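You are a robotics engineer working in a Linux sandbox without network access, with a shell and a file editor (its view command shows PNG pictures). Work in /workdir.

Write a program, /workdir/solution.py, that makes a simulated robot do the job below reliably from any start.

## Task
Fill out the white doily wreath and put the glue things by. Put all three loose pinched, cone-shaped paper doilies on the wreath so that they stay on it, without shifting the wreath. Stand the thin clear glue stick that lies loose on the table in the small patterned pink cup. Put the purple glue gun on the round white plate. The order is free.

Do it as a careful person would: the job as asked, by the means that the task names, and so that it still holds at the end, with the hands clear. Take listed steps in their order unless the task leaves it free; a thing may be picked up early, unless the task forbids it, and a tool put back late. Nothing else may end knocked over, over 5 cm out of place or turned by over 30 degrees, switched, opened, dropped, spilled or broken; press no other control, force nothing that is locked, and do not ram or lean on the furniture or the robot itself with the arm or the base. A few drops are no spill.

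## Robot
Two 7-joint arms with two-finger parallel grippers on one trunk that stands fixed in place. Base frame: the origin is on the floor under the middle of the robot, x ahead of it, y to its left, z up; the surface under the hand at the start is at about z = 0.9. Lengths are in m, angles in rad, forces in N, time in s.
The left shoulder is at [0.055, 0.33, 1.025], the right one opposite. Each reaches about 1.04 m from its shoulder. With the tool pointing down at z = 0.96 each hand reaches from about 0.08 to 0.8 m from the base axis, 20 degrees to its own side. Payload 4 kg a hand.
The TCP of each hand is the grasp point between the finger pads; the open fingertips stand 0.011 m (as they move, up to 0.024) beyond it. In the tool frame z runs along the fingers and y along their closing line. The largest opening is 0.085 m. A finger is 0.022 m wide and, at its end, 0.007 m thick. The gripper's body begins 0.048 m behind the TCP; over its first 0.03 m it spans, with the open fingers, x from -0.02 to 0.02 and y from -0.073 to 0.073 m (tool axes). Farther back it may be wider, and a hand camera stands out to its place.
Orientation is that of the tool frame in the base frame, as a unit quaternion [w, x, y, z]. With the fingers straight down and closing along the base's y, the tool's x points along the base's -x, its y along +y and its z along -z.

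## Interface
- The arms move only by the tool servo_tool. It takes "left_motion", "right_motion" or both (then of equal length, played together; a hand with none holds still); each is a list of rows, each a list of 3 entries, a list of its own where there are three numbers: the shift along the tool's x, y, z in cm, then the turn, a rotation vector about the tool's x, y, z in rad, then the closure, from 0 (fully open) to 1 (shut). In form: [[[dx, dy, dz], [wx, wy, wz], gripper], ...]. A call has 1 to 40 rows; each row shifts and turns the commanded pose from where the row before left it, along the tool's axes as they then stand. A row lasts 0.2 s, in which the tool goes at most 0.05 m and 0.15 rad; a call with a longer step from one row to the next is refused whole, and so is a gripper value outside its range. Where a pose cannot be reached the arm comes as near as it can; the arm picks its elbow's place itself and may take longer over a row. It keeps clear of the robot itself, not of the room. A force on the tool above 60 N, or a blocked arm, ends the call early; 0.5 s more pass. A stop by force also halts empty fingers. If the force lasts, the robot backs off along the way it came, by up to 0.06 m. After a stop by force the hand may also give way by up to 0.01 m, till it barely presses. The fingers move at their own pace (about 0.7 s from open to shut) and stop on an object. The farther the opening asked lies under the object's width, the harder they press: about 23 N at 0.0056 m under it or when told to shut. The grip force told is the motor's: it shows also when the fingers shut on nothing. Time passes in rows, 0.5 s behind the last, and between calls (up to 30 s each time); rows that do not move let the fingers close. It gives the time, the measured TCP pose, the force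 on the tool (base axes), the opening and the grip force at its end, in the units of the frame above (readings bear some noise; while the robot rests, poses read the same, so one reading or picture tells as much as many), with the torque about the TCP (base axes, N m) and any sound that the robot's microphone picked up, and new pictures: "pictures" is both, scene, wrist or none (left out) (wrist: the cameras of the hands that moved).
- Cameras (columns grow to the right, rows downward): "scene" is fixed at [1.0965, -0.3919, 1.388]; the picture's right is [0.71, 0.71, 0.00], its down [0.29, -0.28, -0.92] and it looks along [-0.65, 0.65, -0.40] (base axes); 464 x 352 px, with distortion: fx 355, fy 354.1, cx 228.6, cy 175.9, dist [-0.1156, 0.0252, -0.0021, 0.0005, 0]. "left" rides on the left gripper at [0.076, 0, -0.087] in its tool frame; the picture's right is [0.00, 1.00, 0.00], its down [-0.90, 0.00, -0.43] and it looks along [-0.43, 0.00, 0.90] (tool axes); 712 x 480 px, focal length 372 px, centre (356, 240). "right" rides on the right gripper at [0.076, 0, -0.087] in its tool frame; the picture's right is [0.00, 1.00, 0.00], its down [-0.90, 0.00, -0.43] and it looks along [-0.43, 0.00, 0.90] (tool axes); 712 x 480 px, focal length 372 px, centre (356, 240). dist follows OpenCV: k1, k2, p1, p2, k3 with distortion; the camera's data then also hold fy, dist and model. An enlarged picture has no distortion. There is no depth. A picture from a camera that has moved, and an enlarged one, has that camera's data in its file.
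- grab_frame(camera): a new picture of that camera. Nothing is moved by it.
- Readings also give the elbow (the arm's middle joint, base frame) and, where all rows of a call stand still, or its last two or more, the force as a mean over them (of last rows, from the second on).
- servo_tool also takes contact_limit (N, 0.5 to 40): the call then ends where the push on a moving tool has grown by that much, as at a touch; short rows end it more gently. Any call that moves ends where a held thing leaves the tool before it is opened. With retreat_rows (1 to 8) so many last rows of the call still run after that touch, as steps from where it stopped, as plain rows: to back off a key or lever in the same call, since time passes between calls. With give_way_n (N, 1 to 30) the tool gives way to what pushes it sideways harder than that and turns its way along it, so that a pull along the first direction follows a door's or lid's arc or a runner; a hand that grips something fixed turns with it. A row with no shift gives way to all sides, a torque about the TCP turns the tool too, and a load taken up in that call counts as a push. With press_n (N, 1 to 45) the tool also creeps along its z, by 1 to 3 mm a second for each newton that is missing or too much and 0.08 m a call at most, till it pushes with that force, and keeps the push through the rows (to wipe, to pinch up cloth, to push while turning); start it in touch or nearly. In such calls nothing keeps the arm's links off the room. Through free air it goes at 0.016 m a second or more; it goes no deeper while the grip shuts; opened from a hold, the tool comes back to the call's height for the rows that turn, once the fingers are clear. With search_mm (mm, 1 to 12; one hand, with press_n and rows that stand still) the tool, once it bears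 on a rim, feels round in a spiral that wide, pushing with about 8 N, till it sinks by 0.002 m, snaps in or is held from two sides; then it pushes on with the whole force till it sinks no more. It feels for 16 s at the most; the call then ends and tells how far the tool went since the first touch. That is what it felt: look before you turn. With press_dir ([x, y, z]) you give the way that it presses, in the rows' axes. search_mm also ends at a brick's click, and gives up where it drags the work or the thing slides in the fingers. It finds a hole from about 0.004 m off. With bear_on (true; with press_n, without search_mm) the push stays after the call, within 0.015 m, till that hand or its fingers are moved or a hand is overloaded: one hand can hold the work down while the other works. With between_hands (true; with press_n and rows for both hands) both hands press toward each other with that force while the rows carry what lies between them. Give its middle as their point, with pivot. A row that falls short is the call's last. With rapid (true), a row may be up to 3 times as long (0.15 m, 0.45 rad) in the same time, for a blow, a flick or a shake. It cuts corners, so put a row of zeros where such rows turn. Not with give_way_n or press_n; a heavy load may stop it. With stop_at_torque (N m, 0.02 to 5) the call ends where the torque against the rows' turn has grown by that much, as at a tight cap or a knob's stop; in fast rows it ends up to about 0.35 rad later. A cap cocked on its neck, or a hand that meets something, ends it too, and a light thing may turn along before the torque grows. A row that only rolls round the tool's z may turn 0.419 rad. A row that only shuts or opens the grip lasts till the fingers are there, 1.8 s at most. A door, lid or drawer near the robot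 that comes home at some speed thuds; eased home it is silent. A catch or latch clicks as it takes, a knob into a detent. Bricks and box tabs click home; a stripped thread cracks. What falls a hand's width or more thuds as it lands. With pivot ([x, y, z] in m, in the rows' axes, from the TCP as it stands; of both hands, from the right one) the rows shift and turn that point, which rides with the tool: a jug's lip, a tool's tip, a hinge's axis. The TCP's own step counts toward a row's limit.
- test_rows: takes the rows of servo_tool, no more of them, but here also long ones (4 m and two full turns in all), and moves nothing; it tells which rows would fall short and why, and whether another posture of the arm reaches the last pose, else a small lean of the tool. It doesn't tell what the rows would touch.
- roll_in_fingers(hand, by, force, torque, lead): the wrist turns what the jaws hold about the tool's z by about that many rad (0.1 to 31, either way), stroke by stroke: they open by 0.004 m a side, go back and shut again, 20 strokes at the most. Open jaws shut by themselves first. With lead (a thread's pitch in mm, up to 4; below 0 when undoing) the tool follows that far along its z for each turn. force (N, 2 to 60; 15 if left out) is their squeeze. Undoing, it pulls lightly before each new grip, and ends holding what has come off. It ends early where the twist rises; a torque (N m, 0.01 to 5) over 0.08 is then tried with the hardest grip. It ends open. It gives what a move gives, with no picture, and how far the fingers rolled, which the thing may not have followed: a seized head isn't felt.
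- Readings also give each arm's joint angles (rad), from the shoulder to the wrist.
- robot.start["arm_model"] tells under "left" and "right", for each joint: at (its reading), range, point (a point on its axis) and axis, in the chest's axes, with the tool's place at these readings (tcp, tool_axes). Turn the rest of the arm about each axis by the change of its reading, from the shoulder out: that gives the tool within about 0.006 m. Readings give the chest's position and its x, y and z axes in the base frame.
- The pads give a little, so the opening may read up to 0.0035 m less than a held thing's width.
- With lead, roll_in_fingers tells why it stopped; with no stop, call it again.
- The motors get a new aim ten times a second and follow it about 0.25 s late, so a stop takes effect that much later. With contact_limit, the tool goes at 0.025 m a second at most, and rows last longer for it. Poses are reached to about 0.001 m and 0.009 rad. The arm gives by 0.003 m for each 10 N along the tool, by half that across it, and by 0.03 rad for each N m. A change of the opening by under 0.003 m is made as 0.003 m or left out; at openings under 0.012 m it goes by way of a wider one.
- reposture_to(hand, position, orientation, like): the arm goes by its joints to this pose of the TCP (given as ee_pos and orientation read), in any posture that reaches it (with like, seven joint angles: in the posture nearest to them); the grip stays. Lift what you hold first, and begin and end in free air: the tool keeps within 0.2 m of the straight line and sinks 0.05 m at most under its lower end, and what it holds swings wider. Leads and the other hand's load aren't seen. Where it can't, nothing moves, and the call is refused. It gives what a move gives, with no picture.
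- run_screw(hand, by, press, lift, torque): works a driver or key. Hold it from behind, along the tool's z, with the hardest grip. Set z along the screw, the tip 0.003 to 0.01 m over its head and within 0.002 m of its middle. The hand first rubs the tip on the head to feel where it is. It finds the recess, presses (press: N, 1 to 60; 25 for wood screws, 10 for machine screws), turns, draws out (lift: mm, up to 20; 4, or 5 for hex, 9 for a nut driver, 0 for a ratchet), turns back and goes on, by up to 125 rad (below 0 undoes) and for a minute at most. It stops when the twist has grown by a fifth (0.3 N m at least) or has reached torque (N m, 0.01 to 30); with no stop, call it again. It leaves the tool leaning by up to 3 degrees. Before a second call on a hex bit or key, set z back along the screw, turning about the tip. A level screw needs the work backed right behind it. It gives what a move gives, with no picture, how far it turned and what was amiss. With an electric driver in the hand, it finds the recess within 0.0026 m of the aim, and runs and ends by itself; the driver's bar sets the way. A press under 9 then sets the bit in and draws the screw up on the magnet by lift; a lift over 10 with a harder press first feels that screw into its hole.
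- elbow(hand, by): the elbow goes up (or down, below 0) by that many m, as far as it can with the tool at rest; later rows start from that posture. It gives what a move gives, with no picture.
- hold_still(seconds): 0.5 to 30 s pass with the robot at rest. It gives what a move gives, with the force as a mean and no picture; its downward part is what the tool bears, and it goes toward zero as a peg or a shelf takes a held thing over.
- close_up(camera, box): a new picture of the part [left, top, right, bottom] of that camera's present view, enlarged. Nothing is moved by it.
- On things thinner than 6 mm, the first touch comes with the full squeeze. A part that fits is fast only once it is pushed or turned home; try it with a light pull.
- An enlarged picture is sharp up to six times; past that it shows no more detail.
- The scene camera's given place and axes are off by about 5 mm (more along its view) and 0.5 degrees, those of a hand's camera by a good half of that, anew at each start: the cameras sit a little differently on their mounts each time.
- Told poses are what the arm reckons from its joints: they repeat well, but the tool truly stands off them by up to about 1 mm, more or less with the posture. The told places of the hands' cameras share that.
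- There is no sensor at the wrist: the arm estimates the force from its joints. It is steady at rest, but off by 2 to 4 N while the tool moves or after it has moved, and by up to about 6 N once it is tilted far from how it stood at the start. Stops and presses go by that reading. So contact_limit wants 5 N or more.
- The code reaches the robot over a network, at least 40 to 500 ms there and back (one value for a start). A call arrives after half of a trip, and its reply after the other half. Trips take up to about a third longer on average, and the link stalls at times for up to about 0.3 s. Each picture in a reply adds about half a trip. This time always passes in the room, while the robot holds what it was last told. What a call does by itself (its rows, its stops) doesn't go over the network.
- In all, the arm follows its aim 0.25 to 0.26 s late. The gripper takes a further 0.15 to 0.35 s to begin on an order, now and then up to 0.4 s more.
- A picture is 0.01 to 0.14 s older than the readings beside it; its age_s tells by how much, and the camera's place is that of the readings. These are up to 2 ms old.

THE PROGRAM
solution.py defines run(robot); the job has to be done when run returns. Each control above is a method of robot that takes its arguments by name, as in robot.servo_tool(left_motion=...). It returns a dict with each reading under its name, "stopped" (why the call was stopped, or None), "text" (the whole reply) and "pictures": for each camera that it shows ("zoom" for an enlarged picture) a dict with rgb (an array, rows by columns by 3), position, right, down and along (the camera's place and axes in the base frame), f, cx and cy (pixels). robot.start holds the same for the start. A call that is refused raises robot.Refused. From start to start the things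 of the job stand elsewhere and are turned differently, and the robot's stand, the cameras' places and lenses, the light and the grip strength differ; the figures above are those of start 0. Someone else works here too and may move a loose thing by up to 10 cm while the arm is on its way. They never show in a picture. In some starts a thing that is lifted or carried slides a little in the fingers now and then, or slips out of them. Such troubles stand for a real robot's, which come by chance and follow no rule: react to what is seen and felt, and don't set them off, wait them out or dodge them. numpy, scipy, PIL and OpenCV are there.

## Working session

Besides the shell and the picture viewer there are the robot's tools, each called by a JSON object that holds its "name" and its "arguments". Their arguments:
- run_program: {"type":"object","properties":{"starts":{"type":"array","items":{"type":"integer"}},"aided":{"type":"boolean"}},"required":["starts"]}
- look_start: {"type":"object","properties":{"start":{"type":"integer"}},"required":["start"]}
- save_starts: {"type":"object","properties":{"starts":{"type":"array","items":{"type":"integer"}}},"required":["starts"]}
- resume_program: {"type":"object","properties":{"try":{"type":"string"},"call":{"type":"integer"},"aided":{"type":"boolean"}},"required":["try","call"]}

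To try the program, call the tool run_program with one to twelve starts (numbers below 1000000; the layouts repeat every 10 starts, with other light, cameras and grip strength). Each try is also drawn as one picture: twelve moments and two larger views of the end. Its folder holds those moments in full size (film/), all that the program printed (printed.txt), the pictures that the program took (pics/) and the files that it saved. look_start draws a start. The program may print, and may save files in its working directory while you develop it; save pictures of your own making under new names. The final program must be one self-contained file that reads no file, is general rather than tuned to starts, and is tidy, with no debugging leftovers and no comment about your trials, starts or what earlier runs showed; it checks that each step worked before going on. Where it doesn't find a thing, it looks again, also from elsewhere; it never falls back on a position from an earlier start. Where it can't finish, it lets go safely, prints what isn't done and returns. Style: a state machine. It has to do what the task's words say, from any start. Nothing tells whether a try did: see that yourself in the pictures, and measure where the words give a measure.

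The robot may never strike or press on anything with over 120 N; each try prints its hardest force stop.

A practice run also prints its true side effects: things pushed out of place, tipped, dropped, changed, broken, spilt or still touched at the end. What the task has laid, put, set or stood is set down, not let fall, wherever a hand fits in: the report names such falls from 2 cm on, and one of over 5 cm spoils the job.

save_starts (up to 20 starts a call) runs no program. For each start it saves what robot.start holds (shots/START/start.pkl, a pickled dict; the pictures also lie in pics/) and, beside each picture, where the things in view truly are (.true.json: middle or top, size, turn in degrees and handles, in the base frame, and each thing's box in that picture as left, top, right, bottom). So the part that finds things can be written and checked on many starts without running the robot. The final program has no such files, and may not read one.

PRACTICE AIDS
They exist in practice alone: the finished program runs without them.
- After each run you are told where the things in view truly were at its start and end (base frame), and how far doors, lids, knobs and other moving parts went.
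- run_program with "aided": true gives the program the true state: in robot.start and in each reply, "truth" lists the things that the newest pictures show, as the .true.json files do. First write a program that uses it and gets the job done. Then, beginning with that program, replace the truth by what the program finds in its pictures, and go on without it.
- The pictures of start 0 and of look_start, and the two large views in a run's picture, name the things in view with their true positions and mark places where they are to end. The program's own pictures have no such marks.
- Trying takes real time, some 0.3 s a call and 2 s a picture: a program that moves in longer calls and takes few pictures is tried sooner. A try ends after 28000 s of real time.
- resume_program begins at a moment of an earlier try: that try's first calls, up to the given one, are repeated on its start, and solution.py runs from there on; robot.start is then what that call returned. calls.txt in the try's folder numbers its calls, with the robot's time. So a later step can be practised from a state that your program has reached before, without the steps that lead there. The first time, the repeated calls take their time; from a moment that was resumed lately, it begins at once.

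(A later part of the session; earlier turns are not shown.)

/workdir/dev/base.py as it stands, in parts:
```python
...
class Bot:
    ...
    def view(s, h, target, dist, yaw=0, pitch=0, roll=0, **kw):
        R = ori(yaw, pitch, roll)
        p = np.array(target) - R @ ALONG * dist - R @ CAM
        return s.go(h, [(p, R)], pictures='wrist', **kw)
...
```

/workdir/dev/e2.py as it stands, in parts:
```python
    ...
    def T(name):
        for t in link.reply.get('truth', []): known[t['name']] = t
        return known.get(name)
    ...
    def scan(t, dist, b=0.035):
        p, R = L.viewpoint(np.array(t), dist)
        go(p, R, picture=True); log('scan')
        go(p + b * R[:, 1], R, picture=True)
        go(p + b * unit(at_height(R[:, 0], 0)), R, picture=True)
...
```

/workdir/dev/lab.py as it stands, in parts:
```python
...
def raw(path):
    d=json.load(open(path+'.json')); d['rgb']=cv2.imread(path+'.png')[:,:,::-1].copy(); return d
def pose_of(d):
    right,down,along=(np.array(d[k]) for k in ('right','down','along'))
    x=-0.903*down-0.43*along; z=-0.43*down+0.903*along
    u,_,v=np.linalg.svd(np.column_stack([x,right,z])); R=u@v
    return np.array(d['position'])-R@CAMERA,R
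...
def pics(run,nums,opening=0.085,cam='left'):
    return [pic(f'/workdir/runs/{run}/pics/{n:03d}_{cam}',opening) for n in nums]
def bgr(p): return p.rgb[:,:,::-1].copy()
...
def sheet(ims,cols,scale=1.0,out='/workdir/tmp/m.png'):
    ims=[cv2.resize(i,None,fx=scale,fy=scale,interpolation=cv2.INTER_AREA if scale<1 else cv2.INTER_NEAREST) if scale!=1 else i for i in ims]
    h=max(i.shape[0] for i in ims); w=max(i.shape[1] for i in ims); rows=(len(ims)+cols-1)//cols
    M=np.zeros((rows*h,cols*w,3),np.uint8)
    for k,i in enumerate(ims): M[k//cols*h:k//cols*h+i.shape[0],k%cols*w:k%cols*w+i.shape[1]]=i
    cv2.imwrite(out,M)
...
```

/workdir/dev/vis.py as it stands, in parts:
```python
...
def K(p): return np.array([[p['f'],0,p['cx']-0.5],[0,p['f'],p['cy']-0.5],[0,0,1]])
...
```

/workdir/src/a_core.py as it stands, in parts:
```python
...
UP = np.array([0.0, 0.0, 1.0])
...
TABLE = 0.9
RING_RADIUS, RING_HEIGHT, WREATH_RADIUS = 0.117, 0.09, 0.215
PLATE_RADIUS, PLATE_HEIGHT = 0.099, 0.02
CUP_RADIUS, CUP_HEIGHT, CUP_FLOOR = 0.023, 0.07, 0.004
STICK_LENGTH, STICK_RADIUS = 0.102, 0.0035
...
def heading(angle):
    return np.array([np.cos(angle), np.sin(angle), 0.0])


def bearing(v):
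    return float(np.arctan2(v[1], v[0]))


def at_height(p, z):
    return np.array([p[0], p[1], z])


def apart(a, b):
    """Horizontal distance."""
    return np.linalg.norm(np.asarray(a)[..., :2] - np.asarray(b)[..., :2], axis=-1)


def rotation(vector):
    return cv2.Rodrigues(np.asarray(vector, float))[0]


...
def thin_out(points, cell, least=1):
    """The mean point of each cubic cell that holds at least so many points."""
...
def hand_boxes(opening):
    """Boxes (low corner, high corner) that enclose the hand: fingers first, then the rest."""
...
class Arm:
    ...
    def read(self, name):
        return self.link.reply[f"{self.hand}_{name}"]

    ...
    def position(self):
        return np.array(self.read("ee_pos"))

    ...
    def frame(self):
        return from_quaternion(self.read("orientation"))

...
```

```bash
cd /workdir; cat > src/b_vision.py <<'EOF'


# ---------------------------------------------------------------- pictures

def disc(radius):
    return cv2.getStructuringElement(cv2.MORPH_ELLIPSE, (2 * int(radius) + 1,) * 2)


def grown(mask, radius):
    return cv2.dilate(mask.astype(np.uint8), disc(radius)) > 0


def shrunk(mask, radius):
    return ~grown(~mask, radius)


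def detail(grey, fine=0.8, coarse=3.0):
    return cv2.GaussianBlur(grey, (0, 0), fine) - cv2.GaussianBlur(grey, (0, 0), coarse)


class Picture:
    """A hand camera's picture with its geometry and its pixels sorted by colour."""

    def __init__(self, data, tcp, frame, opening):
        self.rgb = np.ascontiguousarray(data["rgb"][..., :3])
        self.position = np.array(data["position"], float)
        u, _, v = np.linalg.svd(np.array([data["right"], data["down"], data["along"]], float))
        self.R = u @ v
        self.K = np.array([[data["f"], 0, data["cx"] - 0.5], [0, data["f"], data["cy"] - 0.5], [0, 0, 1]])
        self.size = self.rgb.shape[1::-1]
        self.valid = ~self.own_fingers(tcp, frame, opening)
        self.grey = cv2.cvtColor(self.rgb, cv2.COLOR_RGB2GRAY).astype(np.float32)
        self.sort_colours()

    def own_fingers(self, tcp, frame, opening):
        mask = np.zeros(self.rgb.shape[:2], np.uint8)
        for lo, hi in hand_boxes(opening)[:6]:
            corners = np.stack(np.meshgrid(*zip(lo, hi)), -1).reshape(-1, 3)
            outline = self.project(corners @ frame.T + tcp).astype(np.int32)
            cv2.fillConvexPoly(mask, cv2.convexHull(outline), 1)
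        return grown(mask, 14)

    def sort_colours(self):
        """paleness runs from 0 on the wood to 1 on white; the wood nearby sets its scale."""
        r, g, b = cv2.split(cv2.GaussianBlur(self.rgb.astype(np.float32), (0, 0), 0.9))
        yellow = (g - b) / (g + 8)
        red = (r - g) / (r + 8)
        seen = self.valid & (g > 70)
        high = np.percentile(yellow[seen], 90) if seen.any() else 0.4
        wood = (seen & (yellow > max(0.5 * high, 0.17))).astype(np.float32)
        smooth = lambda a: cv2.blur(cv2.blur(a, (61, 61)), (61, 61))
        level = (smooth(yellow * wood) + 0.01 * max(high, 0.3)) / (smooth(wood) + 0.01)
        self.paleness = np.clip((level - yellow) / (0.8 * level), 0, 1)
        self.purple = self.valid & (b - g > 0.16 * b + 6) & (r - g > 0.1 * r + 4)
        self.pink = self.valid & ~self.purple & (red > 0.17) & (red > 1.2 * yellow) & (r > 90)
        self.wood = self.valid & (self.paleness < 0.5)
        self.thing = self.valid & ~self.wood
        self.pale = self.thing & ~self.purple & ~self.pink
        self.top = self.wood & (g > 0.55 * np.percentile(g[self.wood], 80)) if self.wood.any() else self.wood
        self.blue = b

    def project(self, points):
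        q = (np.asarray(points) - self.position) @ self.R.T @ self.K.T
        return q[..., :2] / np.maximum(q[..., 2:], 1e-3)

    def lift(self, u, v, z):
        """The points at height z that the pixels (u, v) show."""
        rays = np.stack([u, v, np.ones_like(u)], -1) @ np.linalg.inv(self.K).T @ self.R
        return self.position + rays * ((z - self.position[2]) / np.minimum(rays[..., 2], -1e-3))[..., None]

    def sample(self, layer, points):
        """The values of a layer where the points show; 0 outside the picture."""
        u, v = np.moveaxis(np.round(self.project(points)).astype(int), -1, 0)
        inside = (u >= 0) & (u < self.size[0]) & (v >= 0) & (v < self.size[1])
        return layer[v * inside, u * inside] * inside

    def share(self, mask, points):
        """Which part of the points in view shows on the mask; None if hardly any are in view."""
        seen = self.sample(self.valid, points).sum()
        return self.sample(mask, points).sum() / seen if seen > 0.1 * len(points) else None

    def homography(self, origin, across, down):
        """From the coordinates of a plane to pixels."""
        return self.K @ self.R @ np.column_stack([across, down, origin - self.position])

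    def grey_as_seen_by(self, other, z):
        """This picture as it would look from the other's place, were all things at height z."""
        level = lambda p: p.homography(z * UP, [1, 0, 0], [0, 1, 0])
        return cv2.warpPerspective(self.grey, level(self) @ np.linalg.inv(level(other)), other.size,
                                   flags=cv2.INTER_LINEAR | cv2.WARP_INVERSE_MAP)

    def align_with(self, other):
        """Take out small errors of the camera's pose, so that the wood's grain matches in both."""
        a, b = (np.clip(128 + 8 * detail(grey), 0, 255).astype(np.uint8)
                for grey in (other.grey, self.grey_as_seen_by(other, TABLE)))
        marks = cv2.goodFeaturesToTrack(a, 150, 0.02, 12, mask=shrunk(other.top, 12).astype(np.uint8), blockSize=9)
        if marks is not None:
            found, ok, _ = cv2.calcOpticalFlowPyrLK(a, b, marks, None, winSize=(21, 21), maxLevel=1)
            drift = (found - marks)[ok.ravel() > 0, 0]
            drift = drift[np.abs(drift).max(1) < 3]
            if len(drift) > 15:
                self.K[:2, 2] += np.median(drift, 0)


class Chart:
    """A square patch of a plane on which pictures are laid out to scale."""

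    def __init__(self, centre, half, cell, across=(1, 0, 0), down=(0, 1, 0)):
        self.n, self.cell = 2 * int(half / cell) + 1, cell
        self.across, self.down = np.multiply(across, cell), np.multiply(down, cell)
        self.origin = centre - (self.n // 2) * (self.across + self.down)

    @classmethod
    def level(cls, picture, height, cell, near=None, half=0.14):
        """A level chart round a place, or else over all that the picture shows."""
        if near is None:
            near = picture.lift(picture.K[0, 2], picture.K[1, 2], np.float64(height))
            half = min(np.linalg.norm(near - picture.position), 0.5)
        return cls(at_height(near, height), half, cell)

    def turned(self, angle):
        """The same level patch with its rows running along the bearing angle."""
        middle = self.n // 2
        return Chart(self.points(middle, middle), (middle + 0.5) * self.cell, self.cell,
                     heading(angle), heading(angle + np.pi / 2))

    def lay(self, picture, layer):
        H = picture.homography(self.origin, self.across, self.down)
        return cv2.warpPerspective(layer.astype(np.float32), H, (self.n, self.n),
                                   flags=cv2.INTER_LINEAR | cv2.WARP_INVERSE_MAP)

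    def points(self, rows, columns):
        return self.origin + np.multiply.outer(columns, self.across) + np.multiply.outer(rows, self.down)

    def rings(self, picture, layer, *radii, in_view=0.4):
        """Round each cell, the means of a layer between pairs of radii; NaN where too little is seen."""
        seen = self.lay(picture, picture.valid)
        values = self.lay(picture, layer * picture.valid)
        for inner, outer in radii:
            k = int(outer / self.cell) + 1
            r = np.hypot(*np.mgrid[-k:k + 1, -k:k + 1]) * self.cell
            kernel = ((r >= inner) & (r <= outer)).astype(np.float32)
            share, total = (cv2.filter2D(a, -1, kernel / kernel.sum(), borderType=cv2.BORDER_CONSTANT)
                            for a in (seen, values))
            yield total / np.where(share > in_view, share, np.nan)

    def peak(self, score):
        score = np.nan_to_num(score, nan=-1.0)
        row, column = np.unravel_index(np.argmax(score), score.shape)
        return self.points(row, column), float(score[row, column])


def heights_by_stereo(reference, others):
    """The height of what each pixel shows, by a sweep of level planes, and whether it is sure."""
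    above = reference.position[2] - TABLE
    baseline = max(np.linalg.norm(o.position - reference.position) for o in others)
    step = 0.7 / (reference.K[0, 0] * baseline)
    nearness = np.arange(1 / (above + 0.08), 1 / max(above - 0.2, 0.6 * above - 0.02, 0.1), step)
    box = lambda a: cv2.blur(a, (7, 7))
    a = reference.grey - 128
    mean_a = box(a)
    spread_a = box(a * a) - mean_a ** 2 + 3
    best, before, top, after, last = np.zeros((5,) + a.shape, np.float32)
    for k, z in enumerate(reference.position[2] - 1 / nearness):
        total = 0
        for other in others:
            b = other.grey_as_seen_by(reference, z) - 128
            mean_b = box(b)
            match = (box(a * b) - mean_a * mean_b) / np.sqrt(spread_a * (box(b * b) - mean_b ** 2 + 3))
            total = total + np.maximum(match, 0.1)
        score = cv2.blur(total / len(others), (3, 3))
        np.copyto(after, score, where=best == k - 1)
        better = score > top
        for layer, value in ((best, k), (before, last), (top, score)):
            np.copyto(layer, value, where=better)
        last = score
    shift = np.clip(0.5 * (after - before) / np.maximum(2 * top - before - after, 1e-4), -0.5, 0.5)
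    z = reference.position[2] - 1 / (nearness[0] + step * (best + shift))
    sure = reference.valid & (best > 0) & (best < len(nearness) - 1) & (top > 0.66)
    levels = np.where(sure, 2 * best, -8).astype(np.int16)
    cv2.filterSpeckles(levels, -8, 60, 3)
    return z, levels > 0


class Scan:
    """Pictures from a small circle of places, and the points of all that is not wood in them."""

    def __init__(self, pictures):
        self.pictures = pictures
        self.references = pictures[:-1:2]
        for before, picture in zip(pictures, pictures[1:]):
            picture.align_with(before)
        parts = []
        for k, picture in zip(range(0, len(pictures), 2), self.references):
            z, sure = heights_by_stereo(picture, [pictures[k - 1], pictures[k + 1]])
            v, u = np.nonzero(sure & shrunk(picture.thing, 1) & (z > TABLE - 0.006))
            inside = shrunk(picture.pale, 3).astype(np.float32)
            grain = cv2.blur(np.abs(detail(picture.grey, 0.6, 1.6)) * inside, (9, 9)) / (picture.grey + 20)
            parts.append((picture.lift(u, v, z[v, u]), picture.pale[v, u], picture.purple[v, u], grain[v, u]))
        self.points, self.pale, self.purple, self.grain = map(np.concatenate, zip(*parts))
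EOF
cat > src/c_find.py <<'EOF'


# ---------------------------------------------------------------- finding things

def find_ring(picture, near):
    """The middle of the wreath's foam ring, which is brighter than the paper on either side."""
    chart = Chart.level(picture, TABLE + RING_HEIGHT - 0.01, 0.003, near, 0.28)
    ring, inside, outside = chart.rings(
        picture, picture.grey, (RING_RADIUS - 0.011, RING_RADIUS + 0.011),
        (RING_RADIUS - 0.028, RING_RADIUS - 0.016), (RING_RADIUS + 0.016, RING_RADIUS + 0.028), in_view=0.3)
    centre, contrast = chart.peak(1 - np.maximum(inside, outside) / ring)
    if DEBUG: print('ring', centre, contrast)
    return at_height(centre, TABLE) if contrast > 0.07 else None


def find_wreath(scan):
    """A broad, high heap of paper with a ring on it."""
    picture = scan.references[0]
    paper = np.zeros(picture.grey.shape, bool)
    u, v = picture.project(scan.points[scan.pale & (scan.points[:, 2] > TABLE + 0.035)]).astype(int).T
    paper[v.clip(0, picture.size[1] - 1), u.clip(0, picture.size[0] - 1)] = True
    chart = Chart.level(picture, TABLE + 0.07, 0.006)
    heap, = chart.rings(picture, grown(paper, 4), (0.06, 0.19), in_view=0.45)
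    near, covered = chart.peak(heap)
    if DEBUG: print('heap', near, covered)
    centre = find_ring(picture, near) if covered > 0.5 else None
    return None if centre is None else SimpleNamespace(centre=centre)


def find_plate(picture, near=None):
    """A disc of the plate's size with no wood in it and wood round it."""
    chart = Chart.level(picture, TABLE + PLATE_HEIGHT, 0.003, near, 0.25)
    middle, rim, around = chart.rings(
        picture, picture.thing, (0, PLATE_RADIUS - 0.01), (PLATE_RADIUS - 0.009, PLATE_RADIUS - 0.001),
        (PLATE_RADIUS + 0.001, PLATE_RADIUS + 0.009), in_view=0.3)
    centre, score = chart.peak(np.minimum(middle, rim) - around)
    if DEBUG: print('plate', centre, score)
    return SimpleNamespace(centre=at_height(centre, TABLE)) if score > 0.55 else None


def find_cup(picture, near=None):
    """A thin white rim at the cup's height with pink under it, if its wall shows."""
    chart = Chart.level(picture, TABLE + CUP_HEIGHT - 0.001, 0.0012, near, 0.16)
    rim, inside, outside = chart.rings(
        picture, picture.blue, (CUP_RADIUS - 0.003, CUP_RADIUS), (CUP_RADIUS - 0.009, CUP_RADIUS - 0.005),
        (CUP_RADIUS + 0.0015, CUP_RADIUS + 0.005), in_view=0.7)
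    centre, contrast = chart.peak((rim - np.maximum(inside, outside)) / (rim + 40))
    aside = at_height(picture.position - centre, 0)
    wall = np.array([centre - depth * UP + (CUP_RADIUS - 0.002) * heading(bearing(aside) + angle)
                     for depth in np.linspace(0.015, 0.045, 8) for angle in np.linspace(-0.8, 0.8, 9)])
    from_above = np.linalg.norm(aside) < 0.4 * (picture.position[2] - centre[2])
    if DEBUG: print('cup', centre, contrast, from_above, picture.share(picture.pink, wall))
    if contrast > 0.16 and (from_above or (picture.share(picture.pink, wall) or 0) > 0.15):
        return SimpleNamespace(centre=at_height(centre, TABLE))
    return None


def find_stick(picture, near=None):
    """A pale bar of the stick's length and width with wood beside it and beyond its ends."""
    paleness = np.where(picture.valid, picture.paleness, 0.4) - 0.4

    def best_bar(chart, angles):
        cells = lambda size: int(round(size / chart.cell))
        found = []
        for angle in angles:
            turned = chart.turned(angle)
            layer = turned.lay(picture, paleness)
            mean = lambda length, width: cv2.blur(layer, (cells(length) | 1, cells(width) | 1))
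            halves = mean(STICK_LENGTH / 2, 0.005)
            flank, cap = mean(STICK_LENGTH, 0.003), mean(0.008, 0.009)
            pair = lambda a, by, axis: (np.roll(a, cells(by), axis), np.roll(a, -cells(by), axis))
            halves, flanks = pair(halves, STICK_LENGTH / 4, 1), pair(flank, 0.008, 0)
            caps = pair(cap, STICK_LENGTH / 2 + 0.007, 1)
            score = (0.5 * (np.minimum(*halves) + sum(halves) / 2) - 0.3 * np.maximum(*flanks)
                     - 0.2 * sum(flanks) - 0.15 * sum(caps))
            found.append((*turned.peak(score)[::-1], angle))
        return max(found, key=lambda bar: bar[0])

    height = TABLE + STICK_RADIUS
    _, centre, angle = best_bar(Chart.level(picture, height, 0.002, near, 0.18), np.arange(0, np.pi, 0.06))
    score, centre, angle = best_bar(Chart(centre, 0.075, 0.0005), angle + np.linspace(-0.06, 0.06, 13))
    patch = Chart(centre, STICK_LENGTH / 2 - 0.01, 0.0005).turned(angle).lay(picture, picture.paleness)
    profile = np.median(patch, 1)[len(patch) // 2 - 16:][:33]
    width = 0.0005 * (profile > (profile.max() + profile.min()) / 2).sum()
    if DEBUG: print('stick', centre, np.degrees(angle), score, width, profile.max())
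    if score > 0.35 and 0.0052 < width < 0.01:
        return SimpleNamespace(centre=at_height(centre, TABLE), along=heading(angle))
    return None


def find_gun(scan):
    """The largest purple patch, with the height of its top."""
    picture = scan.references[0]
    labels, count = ndimage.label(grown(picture.purple, 3))
    if count == 0:
        return None
    patch = labels == 1 + np.argmax(np.bincount(labels.ravel())[1:])
    heights = scan.points[picture.sample(patch, scan.points) & scan.purple, 2]
    top = np.percentile(heights, 90) if len(heights) > 30 else TABLE + 0.03
    v, u = np.nonzero(patch & picture.purple)
    points = picture.lift(u, v, np.full(len(u), (TABLE + top) / 2))
    area = len(thin_out(points, 0.003)) * 0.003 ** 2
    if DEBUG: print('gun', points.mean(0), top, area, len(heights))
    return SimpleNamespace(centre=at_height(points.mean(0), TABLE), top=top, scan=scan) if area > 8e-4 else None


def find_doilies(scan, wreath, plate):
    """Lumps of lacy paper of a doily's size that are off the wreath."""
    loose = scan.pale & (scan.points[:, 2] < TABLE + 0.12)
    if wreath is not None:
        loose &= apart(scan.points, wreath) > WREATH_RADIUS
    if plate is not None:
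        loose &= (apart(scan.points, plate) > PLATE_RADIUS + 0.004) | (scan.points[:, 2] > TABLE + PLATE_HEIGHT + 0.008)
    points, grain = scan.points[loose], scan.grain[loose]
    if len(points) == 0:
        return []
    cells = ((points[:, :2] - points[:, :2].min(0)) / 0.003).astype(int)
    counts = np.zeros(cells.max(0) + 1, int)
    np.add.at(counts, tuple(cells.T), 1)
    labels, count = ndimage.label(grown(counts > 2, 1), np.ones((3, 3)))
    label, doilies = labels[tuple(cells.T)], []
    for k in np.nonzero(np.bincount(label, minlength=count + 1)[1:] > 200)[0] + 1:
        lump = thin_out(points[label == k], 0.003, 2)
        if len(lump) < 50:
            continue
        outline = cv2.convexHull(lump[:, :2].astype(np.float32))
        narrow, wide = sorted(cv2.minAreaRect(outline)[1])
        top, lace = np.percentile(lump[:, 2], 98), np.mean(grain[label == k])
        moments = cv2.moments(outline)
        if DEBUG: print('lump', lump.mean(0), len(lump), 'size %.3f %.3f top %.3f lace %.4f' % (narrow, wide, top, lace))
        if narrow > 0.025 and 0.05 < wide < 0.24 and top > TABLE + 0.012 and lace > 0.006:
            centre = np.array([moments["m10"] / moments["m00"], moments["m01"] / moments["m00"], TABLE])
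            doilies.append(SimpleNamespace(centre=centre, points=lump, top=top))
    return doilies
EOF
cat > tmp/t5.py <<'EOF'
exec(open('/workdir/dev/lab.py').read())
DEBUG=True
sets=[('004_start0',(5,6,7)),('004_start0',(11,13,14))]+[('006_start9',s) for s in [(4,5,6),(7,9,10),(11,12,14),(47,49,50),(51,53,54),(65,67,68)]]+[('006_start1',s) for s in [(4,5,6),(7,9,10),(11,12,14),(45,47,48),(49,51,52),(63,64,66)]]+[('006_start3',s) for s in [(4,5,6),(7,9,10),(11,12,14),(46,48,49),(50,52,53),(64,65,67)]]
W={'004_start0':(0.593,0.341),'006_start9':(0.693,0.441),'006_start1':(0.593,0.341),'006_start3':(0.643,0.391)}
PL={'004_start0':(0.38,0.06),'006_start9':(0.48,0.16),'006_start1':(0.384,0.01),'006_start3':(0.43,0.11)}
for run,s in sets:
    print('==',run,s); T=[time.time()]
    P=pics(run,s); sc=Scan(P); T.append(time.time())
    find_wreath(sc); T.append(time.time())
    find_plate(P[0]); T.append(time.time())
    find_cup(P[0]); T.append(time.time())
    find_stick(P[0]); T.append(time.time())
    find_gun(sc); T.append(time.time())
    find_doilies(sc,W[run],PL[run]); T.append(time.time())
print(np.diff(T))
EOF
python3 tmp/t5.py 2>&1 | sed -E 's/([0-9]\.[0-9]{4})[0-9]+/\1/g'
```

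```text
== 004_start0 (5, 6, 7)
heap [0.5875 0.3547 0.97  ] 0.8517
ring [0.5935 0.3307 0.98  ] 0.2277
plate [0.8872 0.6939 0.92  ] 0.4218
cup [0.7339 0.3139 0.969 ] 0.0665 True 0.0
stick [0.4675 0.0194 0.9035] 72.1926 0.4105 0.011 1.0
lump [ 0.5202 -0.0221  0.9175] 118 size 0.021 0.045 top 0.930 lace 0.0385
lump [0.5736 0.0447 0.9227] 1168 size 0.076 0.085 top 0.974 lace 0.0380
lump [0.7069 0.0321 0.9175] 589 size 0.072 0.081 top 0.968 lace 0.0194
== 004_start0 (11, 13, 14)
heap [0.7047 0.1421 0.97  ] 0.2731
plate [0.5992 0.2532 0.92  ] 0.4364
cup [ 0.5523 -0.0463  0.969 ] 0.0738 True 0.0
stick [0.6042 0.0667 0.9035] 89.3814 0.3991 0.0130 1.0
lump [ 0.5454 -0.0398  0.9384] 525 size 0.028 0.079 top 0.967 lace 0.0374
lump [0.5759 0.0551 0.9232] 929 size 0.076 0.090 top 0.977 lace 0.0375
lump [0.7125 0.0346 0.9241] 1435 size 0.079 0.084 top 0.972 lace 0.0196
== 006_start9 (4, 5, 6)
heap [0.69   0.4338 0.97  ] 0.5952
ring [0.702  0.4428 0.98  ] 0.1159
plate [0.4827 0.1636 0.92  ] 0.9428
cup [0.3612 0.2262 0.969 ] 0.0807 False 0.0
stick [0.2993 0.2221 0.9035] 99.1216 0.4035 0.0075 0.7688
lump [ 0.4844 -0.1045  0.9148] 138 size 0.049 0.178 top 0.923 lace 0.0027
lump [ 0.4853 -0.0624  0.9101] 253 size 0.044 0.192 top 0.920 lace 0.0051
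lump [0.6408 0.0498 0.9298] 578 size 0.075 0.078 top 0.965 lace 0.0798
lump [0.6764 0.1631 0.9133] 764 size 0.069 0.094 top 0.956 lace 0.0672
lump [0.8132 0.1403 0.9149] 526 size 0.072 0.073 top 0.946 lace 0.0307
== 006_start9 (7, 9, 10)
heap [0.5766 0.2035 0.97  ] 0.1452
plate [0.4837 0.1616 0.92  ] 0.9726
cup [0.291  0.1375 0.969 ] 0.4110 True 0.0
stick [0.2992 0.2283 0.9035] 99.6946 0.6614 0.007 0.7493
gun [0.3526 0.4276 0.9361] 0.9722 0.0018 488
lump [-0.0292 -0.0065  0.9646] 155 size 0.006 0.023 top 1.016 lace 0.0220
lump [0.101  0.3121 0.9359] 329 size 0.046 0.090 top 0.998 lace 0.0206
lump [0.2914 0.1354 0.9666] 161 size 0.043 0.043 top 0.973 lace 0.0387
lump [ 0.339  -0.062   0.9162] 743 size 0.086 0.240 top 0.925 lace 0.0086
lump [0.2991 0.2281 0.9028] 66 size 0.003 0.097 top 0.903 lace 0.0000
== 006_start9 (11, 12, 14)
heap [0.4268 0.2308 0.97  ] 0.0350
plate [0.1503 0.285  0.92  ] 0.4354
cup [0.29   0.1396 0.969 ] 0.3408 False 0.3194
stick [0.2979 0.2297 0.9035] 99.6946 0.7307 0.0065 0.7958
gun [0.347  0.4424 0.9196] 0.9392 0.0028 524
lump [0.2889 0.1321 0.9504] 364 size 0.044 0.045 top 0.971 lace 0.0476
lump [0.2975 0.233  0.9034] 109 size 0.005 0.098 top 0.905 lace 0.0062
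lump [ 0.3398 -0.0297  0.9148] 293 size 0.027 0.073 top 0.926 lace 0.0081
== 006_start9 (47, 49, 50)
heap [0.4413 0.159  0.97  ] 0.0322
plate [0.4856 0.1594 0.92  ] 0.9670
cup [0.2925 0.1374 0.969 ] 0.3984 True 0.0
stick [0.2889 0.0368 0.9035] 119.7481 0.7832 0.0065 0.8751
lump [0.2415 0.0813 0.8961] 54 size 0.002 0.138 top 0.898 lace 0.0075
lump [0.2873 0.0394 0.9028] 101 size 0.004 0.099 top 0.905 lace 0.0046
lump [0.2863 0.138  0.9473] 285 size 0.044 0.044 top 0.977 lace 0.0264
lump [ 0.324  -0.0618  0.9179] 725 size 0.048 0.195 top 0.928 lace 0.0079
== 006_start9 (51, 53, 54)
heap [0.4771 0.4819 0.97  ] 0.0099
plate [0.2064 0.6766 0.92  ] 0.4400
cup [0.3007 0.5419 0.969 ] 0.1166 False 0.0
stick [0.2627 0.5544 0.9035] 80.2140 0.4274 0.005 0.9111
gun [0.3275 0.4341 0.94  ] 0.9800 0.0021 1794
lump [0.2731 0.5908 0.9062] 53 size 0.007 0.053 top 0.910 lace 0.0129
lump [0.3131 0.4469 0.9849] 60 size 0.007 0.025 top 0.995 lace 0.0098
== 006_start9 (65, 67, 68)
heap [0.6426 0.1887 0.97  ] 0.2204
plate [0.4863 0.1618 0.92  ] 0.9323
cup [0.4038 0.2571 0.969 ] 0.1110 False 0.0
stick [0.69   0.17   0.9035] 68.7549 0.3765 0.014 0.9957
gun [0.4834 0.1656 0.9427] 0.9853 0.0021 1685
lump [ 0.4082 -0.0335  0.9176] 767 size 0.100 0.248 top 0.929 lace 0.0069
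lump [ 0.4383 -0.0751  0.9171] 192 size 0.083 0.204 top 0.923 lace 0.0030
lump [0.4671 0.1831 0.9577] 241 size 0.040 0.112 top 1.000 lace 0.0061
lump [0.5548 0.2218 0.9188] 64 size 0.024 0.131 top 0.920 lace 0.0013
lump [0.6228 0.08   0.907 ] 173 size 0.030 0.046 top 0.919 lace 0.0475
lump [0.626  0.0209 0.9041] 92 size 0.021 0.038 top 0.908 lace 0.0392
lump [0.6729 0.1733 0.9075] 521 size 0.051 0.093 top 0.918 lace 0.0575
== 006_start1 (4, 5, 6)
heap [0.5755 0.358  0.97  ] 0.8186
ring [0.5905 0.337  0.98  ] 0.1819
plate [0.8812 0.6013 0.92  ] 0.2930
cup [0.6367 0.5248 0.969 ] 0.0857 False 0.0
stick [ 0.5544 -0.0911  0.9035] 67.6090 0.4096 0.0135 0.9844
lump [ 0.3812 -0.1437  0.9205] 154 size 0.015 0.056 top 0.929 lace 0.0070
lump [ 0.5418 -0.0409  0.9382] 628 size 0.066 0.096 top 0.968 lace 0.0558
lump [0.5725 0.055  0.9195] 1015 size 0.069 0.095 top 0.964 lace 0.0519
lump [0.7075 0.0386 0.9173] 692 size 0.076 0.078 top 0.973 lace 0.0247
== 006_start1 (7, 9, 10)
heap [0.5677 0.3367 0.97  ] 0.8094
ring [0.5947 0.3397 0.98  ] 0.2821
plate [0.3813 0.013  0.92  ] 0.9687
cup [ 0.1657 -0.0629  0.969 ] 0.4263 False 0.7777
stick [0.1916 0.1258 0.9035] 100.2676 0.7074 0.007 0.8413
gun [0.2235 0.3329 0.9299] 0.9598 0.0024 448
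lump [-0.0379 -0.0161  0.955 ] 113 size 0.005 0.026 top 1.007 lace 0.0146
lump [0.0925 0.31   0.9357] 312 size 0.058 0.088 top 0.994 lace 0.0146
lump [ 0.1604 -0.062   0.96  ] 306 size 0.051 0.055 top 0.973 lace 0.0813
lump [0.1324 0.1345 0.8955] 111 size 0.002 0.237 top 0.897 lace 0.0022
lump [0.1832 0.3715 0.932 ] 103 size 0.029 0.115 top 0.985 lace 0.0043
lump [ 0.2355 -0.1779  0.916 ] 1384 size 0.096 0.243 top 0.924 lace 0.0089
lump [0.191  0.1293 0.9036] 71 size 0.005 0.097 top 0.904 lace 0.0000
== 006_start1 (11, 12, 14)
heap [0.1171 0.0529 0.97  ] 0.0156
plate [0.378  0.0173 0.92  ] 0.4821
cup [ 0.1267 -0.0491  0.969 ] 0.1036 False 0.0
stick [0.1913 0.1258 0.9035] 100.2676 0.7650 0.0065 0.8618
lump [0.1441 0.0229 0.9238] 269 size 0.047 0.335 top 0.970 lace 0.0430
lump [0.1914 0.1256 0.9042] 95 size 0.004 0.098 top 0.906 lace 0.0037
== 006_start1 (45, 47, 48)
heap [0.3047 0.0209 0.97  ] 0.0386
plate [0.3798 0.0096 0.92  ] 0.9979
cup [ 0.1655 -0.063   0.969 ] 0.3855 True 0.0
stick [ 0.3734 -0.1584  0.9035] 126.0507 0.3655 0.0145 1.0
lump [ 0.1561 -0.089   0.9495] 382 size 0.048 0.232 top 1.005 lace 0.0414
lump [0.1336 0.0332 0.8962] 56 size 0.001 0.135 top 0.897 lace 0.0025
lump [ 0.2781 -0.156   0.9195] 1689 size 0.114 0.249 top 0.926 lace 0.0083
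== 006_start1 (49, 51, 52)
heap [0.1518 0.4538 0.97  ] 0.0218
plate [0.0494 0.334  0.92  ] 0.3955
cup [0.195 0.383 0.969] 0.0956 True 0.0833
stick [0.1361 0.0961 0.9035] 88.8084 0.5326 0.0130 1.0
gun [0.2258 0.3271 0.9396] 0.9792 0.0021 1787
lump [0.102  0.3341 0.924 ] 201 size 0.034 0.071 top 0.943 lace 0.0067
lump [0.2114 0.3399 0.9848] 58 size 0.007 0.025 top 0.996 lace 0.0082
== 006_start1 (63, 64, 66)
heap [0.5212 0.0817 0.97  ] 0.1180
plate [0.3827 0.0103 0.92  ] 0.9822
cup [ 0.4936 -0.0323  0.969 ] 0.0973 False 0.0
stick [0.3083 0.1609 0.9035] 88.2355 0.6940 0.0055 1.0
gun [0.3813 0.0114 0.9422] 0.9844 0.0021 2055
lump [ 0.3089 -0.1491  0.9189] 1249 size 0.110 0.241 top 0.928 lace 0.0056
lump [0.3131 0.1212 0.9239] 54 size 0.005 0.067 top 0.925 lace 0.0069
lump [0.3629 0.0231 0.9587] 369 size 0.036 0.112 top 1.000 lace 0.0063
lump [ 0.5335 -0.0527  0.913 ] 692 size 0.071 0.083 top 0.957 lace 0.0434
lump [0.5752 0.0655 0.915 ] 836 size 0.074 0.092 top 0.971 lace 0.0395
lump [0.6705 0.0372 0.9104] 128 size 0.024 0.042 top 0.924 lace 0.0590
== 006_start3 (4, 5, 6)
heap [0.6247 0.3921 0.97  ] 0.7220
ring [0.6427 0.3951 0.98  ] 0.1577
plate [0.4264 0.1129 0.92  ] 0.8778
cup [0.6127 0.1005 0.969 ] 0.0681 True 0.0
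stick [0.8515 0.5765 0.9035] 148.3960 0.3385 0.0135 1.0
lump [ 0.4253 -0.1091  0.9163] 519 size 0.036 0.148 top 0.926 lace 0.0053
lump [0.5866 0.0027 0.9343] 647 size 0.078 0.078 top 0.968 lace 0.0461
lump [0.6209 0.1062 0.9178] 999 size 0.072 0.098 top 0.962 lace 0.0446
lump [0.7622 0.0889 0.9202] 831 size 0.073 0.083 top 0.973 lace 0.0199
== 006_start3 (7, 9, 10)
heap [0.5568 0.3923 0.97  ] 0.4742
plate [0.4305 0.1137 0.92  ] 0.8389
cup [0.2472 0.0875 0.969 ] 0.3575 True 0.4027
stick [0.242  0.1811 0.9035] 100.2676 0.7128 0.0075 0.7909
lump [-0.0369 -0.0088  0.9576] 107 size 0.004 0.029 top 1.009 lace 0.0138
lump [0.0942 0.3181 0.9293] 203 size 0.041 0.089 top 0.986 lace 0.0105
lump [ 0.2874 -0.1176  0.9175] 1131 size 0.102 0.244 top 0.931 lace 0.0066
lump [0.2462 0.0826 0.9494] 305 size 0.044 0.044 top 0.975 lace 0.0340
lump [0.2421 0.1813 0.904 ] 69 size 0.004 0.099 top 0.905 lace 0.0000
== 006_start3 (11, 12, 14)
heap [0.1376 0.1631 0.97  ] 0.0350
plate [0.4285 0.1153 0.92  ] 0.9896
cup [0.2468 0.0851 0.969 ] 0.3636 False 0.7222
stick [0.2421 0.1799 0.9035] 99.6946 0.7740 0.007 0.8255
gun [0.3114 0.3672 0.919 ] 0.9379 0.0003 343
lump [0.1834 0.1013 0.8961] 238 size 0.001 0.443 top 0.897 lace 0.0039
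lump [0.2472 0.0769 0.9464] 387 size 0.045 0.057 top 0.973 lace 0.0365
lump [0.2423 0.1786 0.9032] 141 size 0.005 0.100 top 0.904 lace 0.0052
== 006_start3 (46, 48, 49)
heap [ 0.1887 -0.0615  0.97  ] 0.0444
plate [0.4315 0.1157 0.92  ] 0.7577
cup [0.2475 0.0873 0.969 ] 0.3828 True 0.0
stick [ 0.1314 -0.1532  0.9035] 37.8152 0.3018 0.0 1.0
lump [0.1838 0.1449 0.8949] 65 size 0.001 0.197 top 0.896 lace 0.0034
lump [ 0.282  -0.0942  0.9167] 578 size 0.035 0.178 top 0.933 lace 0.0078
lump [0.2464 0.0846 0.9505] 485 size 0.045 0.045 top 1.008 lace 0.0290
lump [ 0.2894 -0.1074  0.9178] 55 size 0.013 0.089 top 0.919 lace 0.0023
== 006_start3 (50, 52, 53)
heap [0.35   0.2644 0.97  ] 0.0085
plate [0.0947 0.3573 0.92  ] 0.3997
cup [0.2444 0.4336 0.969 ] 0.1347 True 0.0277
stick [0.1562 0.3901 0.9035] 123.7588 0.5228 0.0 1.0
gun [0.2727 0.3797 0.9412] 0.9824 0.0021 1763
lump [0.2187 0.5423 0.9064] 60 size 0.008 0.052 top 0.913 lace 0.0218
lump [0.2586 0.3922 0.988 ] 52 size 0.006 0.025 top 0.998 lace 0.0059
== 006_start3 (64, 65, 67)
heap [0.5814 0.145  0.97  ] 0.2103
plate [0.4281 0.112  0.92  ] 0.8015
cup [0.5418 0.0274 0.969 ] 0.0940 False 0.0
stick [0.3478 0.2811 0.9035] 89.3814 0.5435 0.006 0.9510
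gun [0.4257 0.1143 0.9432] 0.9864 0.0020 1861
lump [ 0.3729 -0.0995  0.918 ] 1389 size 0.119 0.234 top 0.931 lace 0.0062
lump [0.3606 0.2074 0.9218] 116 size 0.062 0.129 top 0.924 lace 0.0089
lump [0.4074 0.125  0.956 ] 381 size 0.035 0.130 top 1.002 lace 0.0062
lump [0.5715 0.0309 0.9092] 210 size 0.031 0.048 top 0.930 lace 0.0392
lump [ 0.5689 -0.0285  0.9043] 55 size 0.014 0.027 top 0.907 lace 0.0322
lump [0.625  0.1215 0.912 ] 781 size 0.071 0.088 top 0.946 lace 0.0405
[0.5846 0.0032 0.0098 0.0304 0.0804 0.0041 0.0059]
```

```bash
cd /workdir; python3 - <<'EOF'
s=open('src/c_find.py').read()
s=s.replace("if covered > 0.5 else","if covered > 0.42 else").replace("if score > 0.55 else","if score > 0.62 else").replace("contrast > 0.16 and","contrast > 0.22 and")
i=s.index('def find_stick'); j=s.index('def find_gun')
s=s[:i]+'''def best_bar(picture, layer, chart, angles):
    """Score, middle and bearing of what is most like a lone bright bar of the stick's size."""
    cells = lambda size: int(round(size / chart.cell))
    pair = lambda a, by, axis: (np.roll(a, cells(by), axis), np.roll(a, -cells(by), axis))
    found = []
    for angle in angles:
        turned = chart.turned(angle)
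        laid = turned.lay(picture, layer)
        mean = lambda length, width: cv2.blur(laid, (cells(length) | 1, cells(width) | 1))
        halves = pair(mean(STICK_LENGTH / 2, 0.005), STICK_LENGTH / 4, 1)
        flanks = pair(mean(STICK_LENGTH, 0.003), 0.008, 0)
        caps = pair(mean(0.008, 0.009), STICK_LENGTH / 2 + 0.007, 1)
        centre, score = turned.peak(0.5 * np.minimum(*halves) + 0.25 * sum(halves) - 0.3 * np.maximum(*flanks)
                                    - 0.2 * sum(flanks) - 0.15 * sum(caps))
        found.append((score, centre, angle))
    return max(found, key=lambda bar: bar[0])


def find_stick(picture, near=None):
    """A pale bar of the stick's length and width on the wood; unlike the cord, it has a free end."""
    layer = np.where(picture.valid, picture.paleness - 0.4, 0)
    chart = Chart.level(picture, TABLE + STICK_RADIUS, 0.002, near, 0.18)
    for _ in range(3):
        _, centre, angle = best_bar(picture, layer, chart, np.arange(0, np.pi, 0.06))
        score, centre, angle = best_bar(picture, layer, Chart(centre, 0.075, 0.0005), angle + np.linspace(-0.06, 0.06, 13))
        along, across = heading(angle), heading(angle + np.pi / 2)
        patch = lambda s, t: centre + np.multiply.outer(s, along)[:, None] + np.multiply.outer(t, across)
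        profile = np.median(picture.sample(picture.paleness, patch(
            np.linspace(-0.042, 0.042, 43), np.linspace(-0.008, 0.008, 33))), 0)
        width = 0.0005 * (profile > (profile.max() + profile.min()) / 2).sum()
        free_ends = [picture.sample(picture.wood, patch(
            end * np.linspace(0.056, 0.066, 6), np.linspace(-0.012, 0.012, 13))).all() for end in (-1, 1)]
        if DEBUG: print('stick', centre, np.degrees(angle), score, width, profile.max(), free_ends)
        if score < 0.3:
            break
        if 0.0052 < width < 0.01 and any(free_ends):
            return SimpleNamespace(centre=at_height(centre, TABLE), along=along)
        outline = picture.project(patch(np.array([-0.05, 0.05]), np.array([-0.01, 0.01])).reshape(-1, 3))
        cv2.fillConvexPoly(layer, cv2.convexHull(outline.astype(np.int32)), 0)
    return None


def find_held_stick(picture, empty, tcp, frame, grip):
    """A point on the held stick and its direction in the tool frame, from a side view and the same view without it."""
    change = np.abs(picture.rgb.astype(np.float32) - empty.rgb).sum(2)
    change = np.sqrt(cv2.GaussianBlur(change, (0, 0), 0.8))
    stations = np.linspace(0.028, 0.07, 22)[:, None]
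    best = (0, None, None)
    for angle in np.radians(np.arange(-15, 106)):
        along = np.array([np.sin(angle), 0, np.cos(angle)])
        across = np.cross([0, 1, 0], along)
        offsets = np.arange(-21, 22)[:, None, None] * 0.001
        strip = picture.sample(change, tcp + (grip + stations * along + offsets * across) @ frame.T)
        strip = ndimage.uniform_filter1d(strip, 3, 0)
        ridge = np.clip(strip[7:-7] - np.maximum(strip[:-14], strip[14:]), -1, 4).mean(1)
        k = np.argmax(ridge)
        if ridge[k] > best[0]:
            best = ridge[k], grip + offsets[k + 7, 0] * across, along
    if DEBUG: print('held', best, np.degrees(np.arctan2(best[2][0], best[2][2])))
    return best[1:] if best[0] > 1.2 else None


'''+s[j:]
i=s.index('def find_doilies')
s=s[:i]+'''def find_doilies(scan, wreath, plate, cup):
    """Lumps of lacy paper of a doily's size on the table."""
    heights = scan.points[:, 2] - TABLE
    loose = scan.pale & (heights > -0.002) & (heights < 0.12)
    for centre, radius, top in ((wreath, WREATH_RADIUS, 1), (plate, PLATE_RADIUS + 0.005, PLATE_HEIGHT + 0.008),
                                (cup, CUP_RADIUS + 0.01, 1)):
        if centre is not None:
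            loose &= (apart(scan.points, centre) > radius) | (heights > top)
    points, grain = scan.points[loose], scan.grain[loose]
    if len(points) == 0:
        return []
    cells = ((points[:, :2] - points[:, :2].min(0)) / 0.003).astype(int)
    counts = np.zeros(cells.max(0) + 1, int)
    np.add.at(counts, tuple(cells.T), 1)
    labels, count = ndimage.label(grown(counts > 2, 1), np.ones((3, 3)))
    label, doilies = labels[tuple(cells.T)], []
    for k in np.nonzero(np.bincount(label, minlength=count + 1)[1:] > 300)[0] + 1:
        lump = thin_out(points[label == k], 0.003, 2)
        if len(lump) < 80:
            continue
        outline = cv2.convexHull(lump[:, :2].astype(np.float32))
        narrow, wide = sorted(cv2.minAreaRect(outline)[1])
        if not (narrow > 0.022 and 0.04 < wide < 0.21):
            continue
        moments = cv2.moments(outline)
        centre = np.array([moments["m10"] / moments["m00"], moments["m01"] / moments["m00"], TABLE])
        picture, lace = scan.references[0], grain[label == k].mean()
        around = picture.share(picture.top, centre + circle(0.7 * wide)) or 0
        if DEBUG: print('lump', centre, len(lump), 'size %.3f %.3f top %.3f lace %.4f around %.2f' % (narrow, wide, np.percentile(lump[:, 2], 98), lace, around))
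        if lace > 0.011 and around > 0.2:
            doilies.append(SimpleNamespace(centre=centre, points=lump))
    return doilies
'''
open('src/c_find.py','w').write(s)
s=open('src/a_core.py').read()
s=s.replace('''def rotation(vector):''','''def circle(radius, count=36):
    return radius * np.array([heading(2 * np.pi * k / count) for k in range(count)])


def rotation(vector):''',1)
open('src/a_core.py','w').write(s)
EOF
sed -i 's/find_doilies(sc,W\[run\],PL\[run\])/find_doilies(sc,W[run],PL[run],CU[run])/; s/^for run,s in sets:/CU={"004_start0":(0.162,0.011),"006_start9":(0.286,0.136),"006_start1":(0.166,-0.062),"006_start3":(0.248,0.084)}\nfor run,s in sets:/' tmp/t5.py
python3 tmp/t5.py 2>&1 | sed -E 's/([0-9]\.[0-9]{3})[0-9]+/\1/g; s/np\.//g' | grep -E '^(==|lump|stick.*True|\[)'
cat > tmp/t6.py <<'EOF'
exec(open('/workdir/dev/lab.py').read())
DEBUG=True; ims=[]
for run,bg,r,l in (('006_start9',35,40,39),('006_start1',34,38,37),('006_start3',35,39,38)):
    E,P=pics(run,(bg,r),cam='right'); p,R=pose_of(raw(f'runs/{run}/pics/{l:03d}_left'))
    t=time.time(); g,a=find_held_stick(P,E,p,R,np.array([-0.0085,0,0.0215])); print(time.time()-t)
    find_cup(P,p); find_cup(E,p)
    im=bgr(P); uv=P.project(p+np.array([g,g+0.087*a])@R.T).astype(int)
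    for q in uv: cv2.circle(im,tuple(q),2,(0,0,255),-1)
    ims.append(im[100:400,200:500])
sheet(ims,3,1.7)
EOF
python3 tmp/t6.py
```

```text
== 004_start0 (5, 6, 7)
lump [0.573 0.055 0.9   ] 1157 size 0.076 0.085 top 0.974 lace 0.038 around 0.69
lump [0.704 0.030 0.9   ] 586 size 0.072 0.081 top 0.968 lace 0.019 around 0.94
== 004_start0 (11, 13, 14)
stick [0.604 0.066 0.903] 89.381 0.399 0.013 1.0 [True_, True_]
stick [0.714 0.063 0.903] 10.886 0.364 0.014 1.0 [True_, False_]
stick [ 0.539 -0.032  0.903] 146.677 0.372 0.013 1.0 [True_, True_]
lump [ 0.547 -0.043  0.9   ] 518 size 0.028 0.079 top 0.967 lace 0.037 around 0.97
lump [0.575 0.056  0.9   ] 929 size 0.076 0.090 top 0.977 lace 0.037 around 1.00
lump [0.705 0.031 0.9   ] 1422 size 0.079 0.084 top 0.972 lace 0.019 around 0.81
== 006_start9 (4, 5, 6)
stick [0.299 0.222 0.903] 99.121 0.403 0.007 0.769 [True_, False_]
lump [ 0.48   -0.097  0.9   ] 389 size 0.066 0.188 top 0.922 lace 0.004 around 1.00
lump [0.635 0.051 0.9   ] 579 size 0.075 0.078 top 0.965 lace 0.079 around 0.89
lump [0.678 0.164 0.9   ] 763 size 0.069 0.094 top 0.956 lace 0.067 around 1.00
lump [0.803 0.138 0.9   ] 523 size 0.072 0.073 top 0.946 lace 0.030 around 0.75
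== 006_start9 (7, 9, 10)
stick [0.299 0.228 0.903] 99.694 0.661 0.007 0.751 [True_, True_]
lump [0.097 0.312 0.9   ] 320 size 0.046 0.090 top 0.998 lace 0.020 around 0.00
== 006_start9 (11, 12, 14)
stick [0.297 0.229 0.903] 99.694 0.730 0.006 0.797 [True_, True_]
lump [ 0.341 -0.033  0.9   ] 293 size 0.027 0.073 top 0.926 lace 0.008 around 0.94
== 006_start9 (47, 49, 50)
stick [0.288 0.036 0.903] 119.748 0.783 0.006 0.876 [True_, True_]
lump [ 0.327 -0.072  0.9   ] 725 size 0.048 0.195 top 0.928 lace 0.007 around 0.57
== 006_start9 (51, 53, 54)
== 006_start9 (65, 67, 68)
lump [ 0.424 -0.082  0.9   ] 192 size 0.083 0.204 top 0.923 lace 0.003 around 1.00
lump [0.469 0.181 0.9   ] 241 size 0.040 0.112 top 1.000 lace 0.006 around 0.00
lump [0.624 0.078 0.9   ] 173 size 0.030 0.046 top 0.919 lace 0.047 around 0.92
lump [0.671 0.169 0.9   ] 521 size 0.051 0.093 top 0.918 lace 0.057 around 1.00
== 006_start1 (4, 5, 6)
stick [ 0.554 -0.091  0.903] 67.609 0.409 0.013 0.983 [True_, True_]
stick [0.718  0.011  0.903] 176.471 0.356 0.014 1.0 [True_, False_]
stick [0.712 0.028  0.903] 175.898 0.434 0.0 1.0 [True_, True_]
lump [ 0.534 -0.048  0.9   ] 628 size 0.066 0.096 top 0.968 lace 0.055 around 0.69
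lump [0.573 0.062 0.9   ] 1012 size 0.069 0.095 top 0.964 lace 0.052 around 0.86
lump [0.703  0.037 0.9   ] 682 size 0.076 0.078 top 0.973 lace 0.025 around 0.89
== 006_start1 (7, 9, 10)
stick [0.191 0.125 0.903] 100.267 0.707 0.007 0.843 [True_, True_]
lump [0.088 0.313 0.9   ] 301 size 0.056 0.087 top 0.994 lace 0.014 around 0.19
== 006_start1 (11, 12, 14)
stick [0.191 0.125 0.903] 100.267 0.765 0.006 0.859 [True_, True_]
== 006_start1 (45, 47, 48)
stick [ 0.371 -0.080  0.903] 162.147 0.776 0.013 0.941 [True_, False_]
== 006_start1 (49, 51, 52)
lump [0.096 0.331 0.9   ] 196 size 0.034 0.059 top 0.943 lace 0.005 around 0.00
== 006_start1 (63, 64, 66)
stick [0.621 0.036 0.903] 24.064 0.361 0.013 0.862 [True_, False_]
lump [0.367 0.019 0.9   ] 369 size 0.036 0.112 top 1.000 lace 0.006 around 0.00
lump [ 0.528 -0.052  0.9   ] 692 size 0.071 0.083 top 0.957 lace 0.043 around 0.83
lump [0.572 0.062 0.9   ] 836 size 0.074 0.092 top 0.971 lace 0.039 around 0.92
lump [0.669 0.038 0.9   ] 128 size 0.024 0.042 top 0.924 lace 0.059 around 0.68
== 006_start3 (4, 5, 6)
lump [ 0.427 -0.119  0.9   ] 517 size 0.036 0.148 top 0.926 lace 0.005 around 1.00
lump [ 0.580 -0.001  0.9   ] 649 size 0.078 0.078 top 0.968 lace 0.046 around 0.86
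lump [0.622 0.112 0.9   ] 994 size 0.072 0.098 top 0.962 lace 0.044 around 0.89
lump [0.753 0.088 0.9   ] 812 size 0.075 0.083 top 0.973 lace 0.020 around 0.89
== 006_start3 (7, 9, 10)
stick [0.242  0.181 0.903] 100.267 0.712 0.007 0.794 [True_, True_]
lump [0.091 0.320 0.9   ] 190 size 0.035 0.078 top 0.986 lace 0.009 around 0.00
== 006_start3 (11, 12, 14)
stick [0.242 0.179 0.903] 99.694 0.774 0.007 0.827 [True_, True_]
== 006_start3 (46, 48, 49)
lump [ 0.287  -0.101  0.9   ] 578 size 0.035 0.178 top 0.933 lace 0.007 around 0.65
== 006_start3 (50, 52, 53)
== 006_start3 (64, 65, 67)
stick [0.653 0.116 0.903] 65.890 0.370 0.015 1.0 [False_, True_]
stick [0.641 0.121 0.903] 64.744 0.408 0.01 0.994 [True_, True_]
lump [0.355 0.207 0.9   ] 81 size 0.033 0.110 top 0.924 lace 0.009 around 0.52
lump [0.416 0.121 0.9   ] 381 size 0.035 0.130 top 1.002 lace 0.006 around 0.00
lump [0.572 0.029 0.9   ] 210 size 0.031 0.048 top 0.930 lace 0.039 around 0.92
lump [0.623 0.119 0.9   ] 778 size 0.060 0.099 top 0.946 lace 0.040 around 0.96
[0.665  0.003 0.010 0.032 0.286 0.004 0.008]
held (np.float32(1.8698727), array([-0.0195,  0.    ,  0.0301]), array([0.6157, 0.    , 0.788 ])) 38.0
0.020241260528564453
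cup [0.2837 0.1403 0.969 ] 0.2804289162158966 False 0.2916666666666667
cup [0.2837 0.1403 0.969 ] 0.2823258340358734 False 0.2777777777777778
held (np.float32(4.0), array([-0.0029,  0.    ,  0.0173]), array([0.6018, 0.    , 0.7986])) 37.0
0.020071983337402344
cup [ 0.1638 -0.0591  0.969 ] 0.33774298429489136 False 0.6527777777777778
cup [ 0.1638 -0.0591  0.969 ] 0.36606070399284363 False 0.7638888888888888
held (np.float32(0.97597414), array([0.0016, 0.    , 0.015 ]), array([0.5446, 0.    , 0.8387])) 33.0Traceback (most recent call last):
  File "/workdir/tmp/t6.py", line 5, in <module>
    t=time.time(); g,a=find_held_stick(P,E,p,R,np.array([-0.0085,0,0.0215])); print(time.time()-t)
                   ^^^
TypeError: cannot unpack non-iterable NoneType object
```

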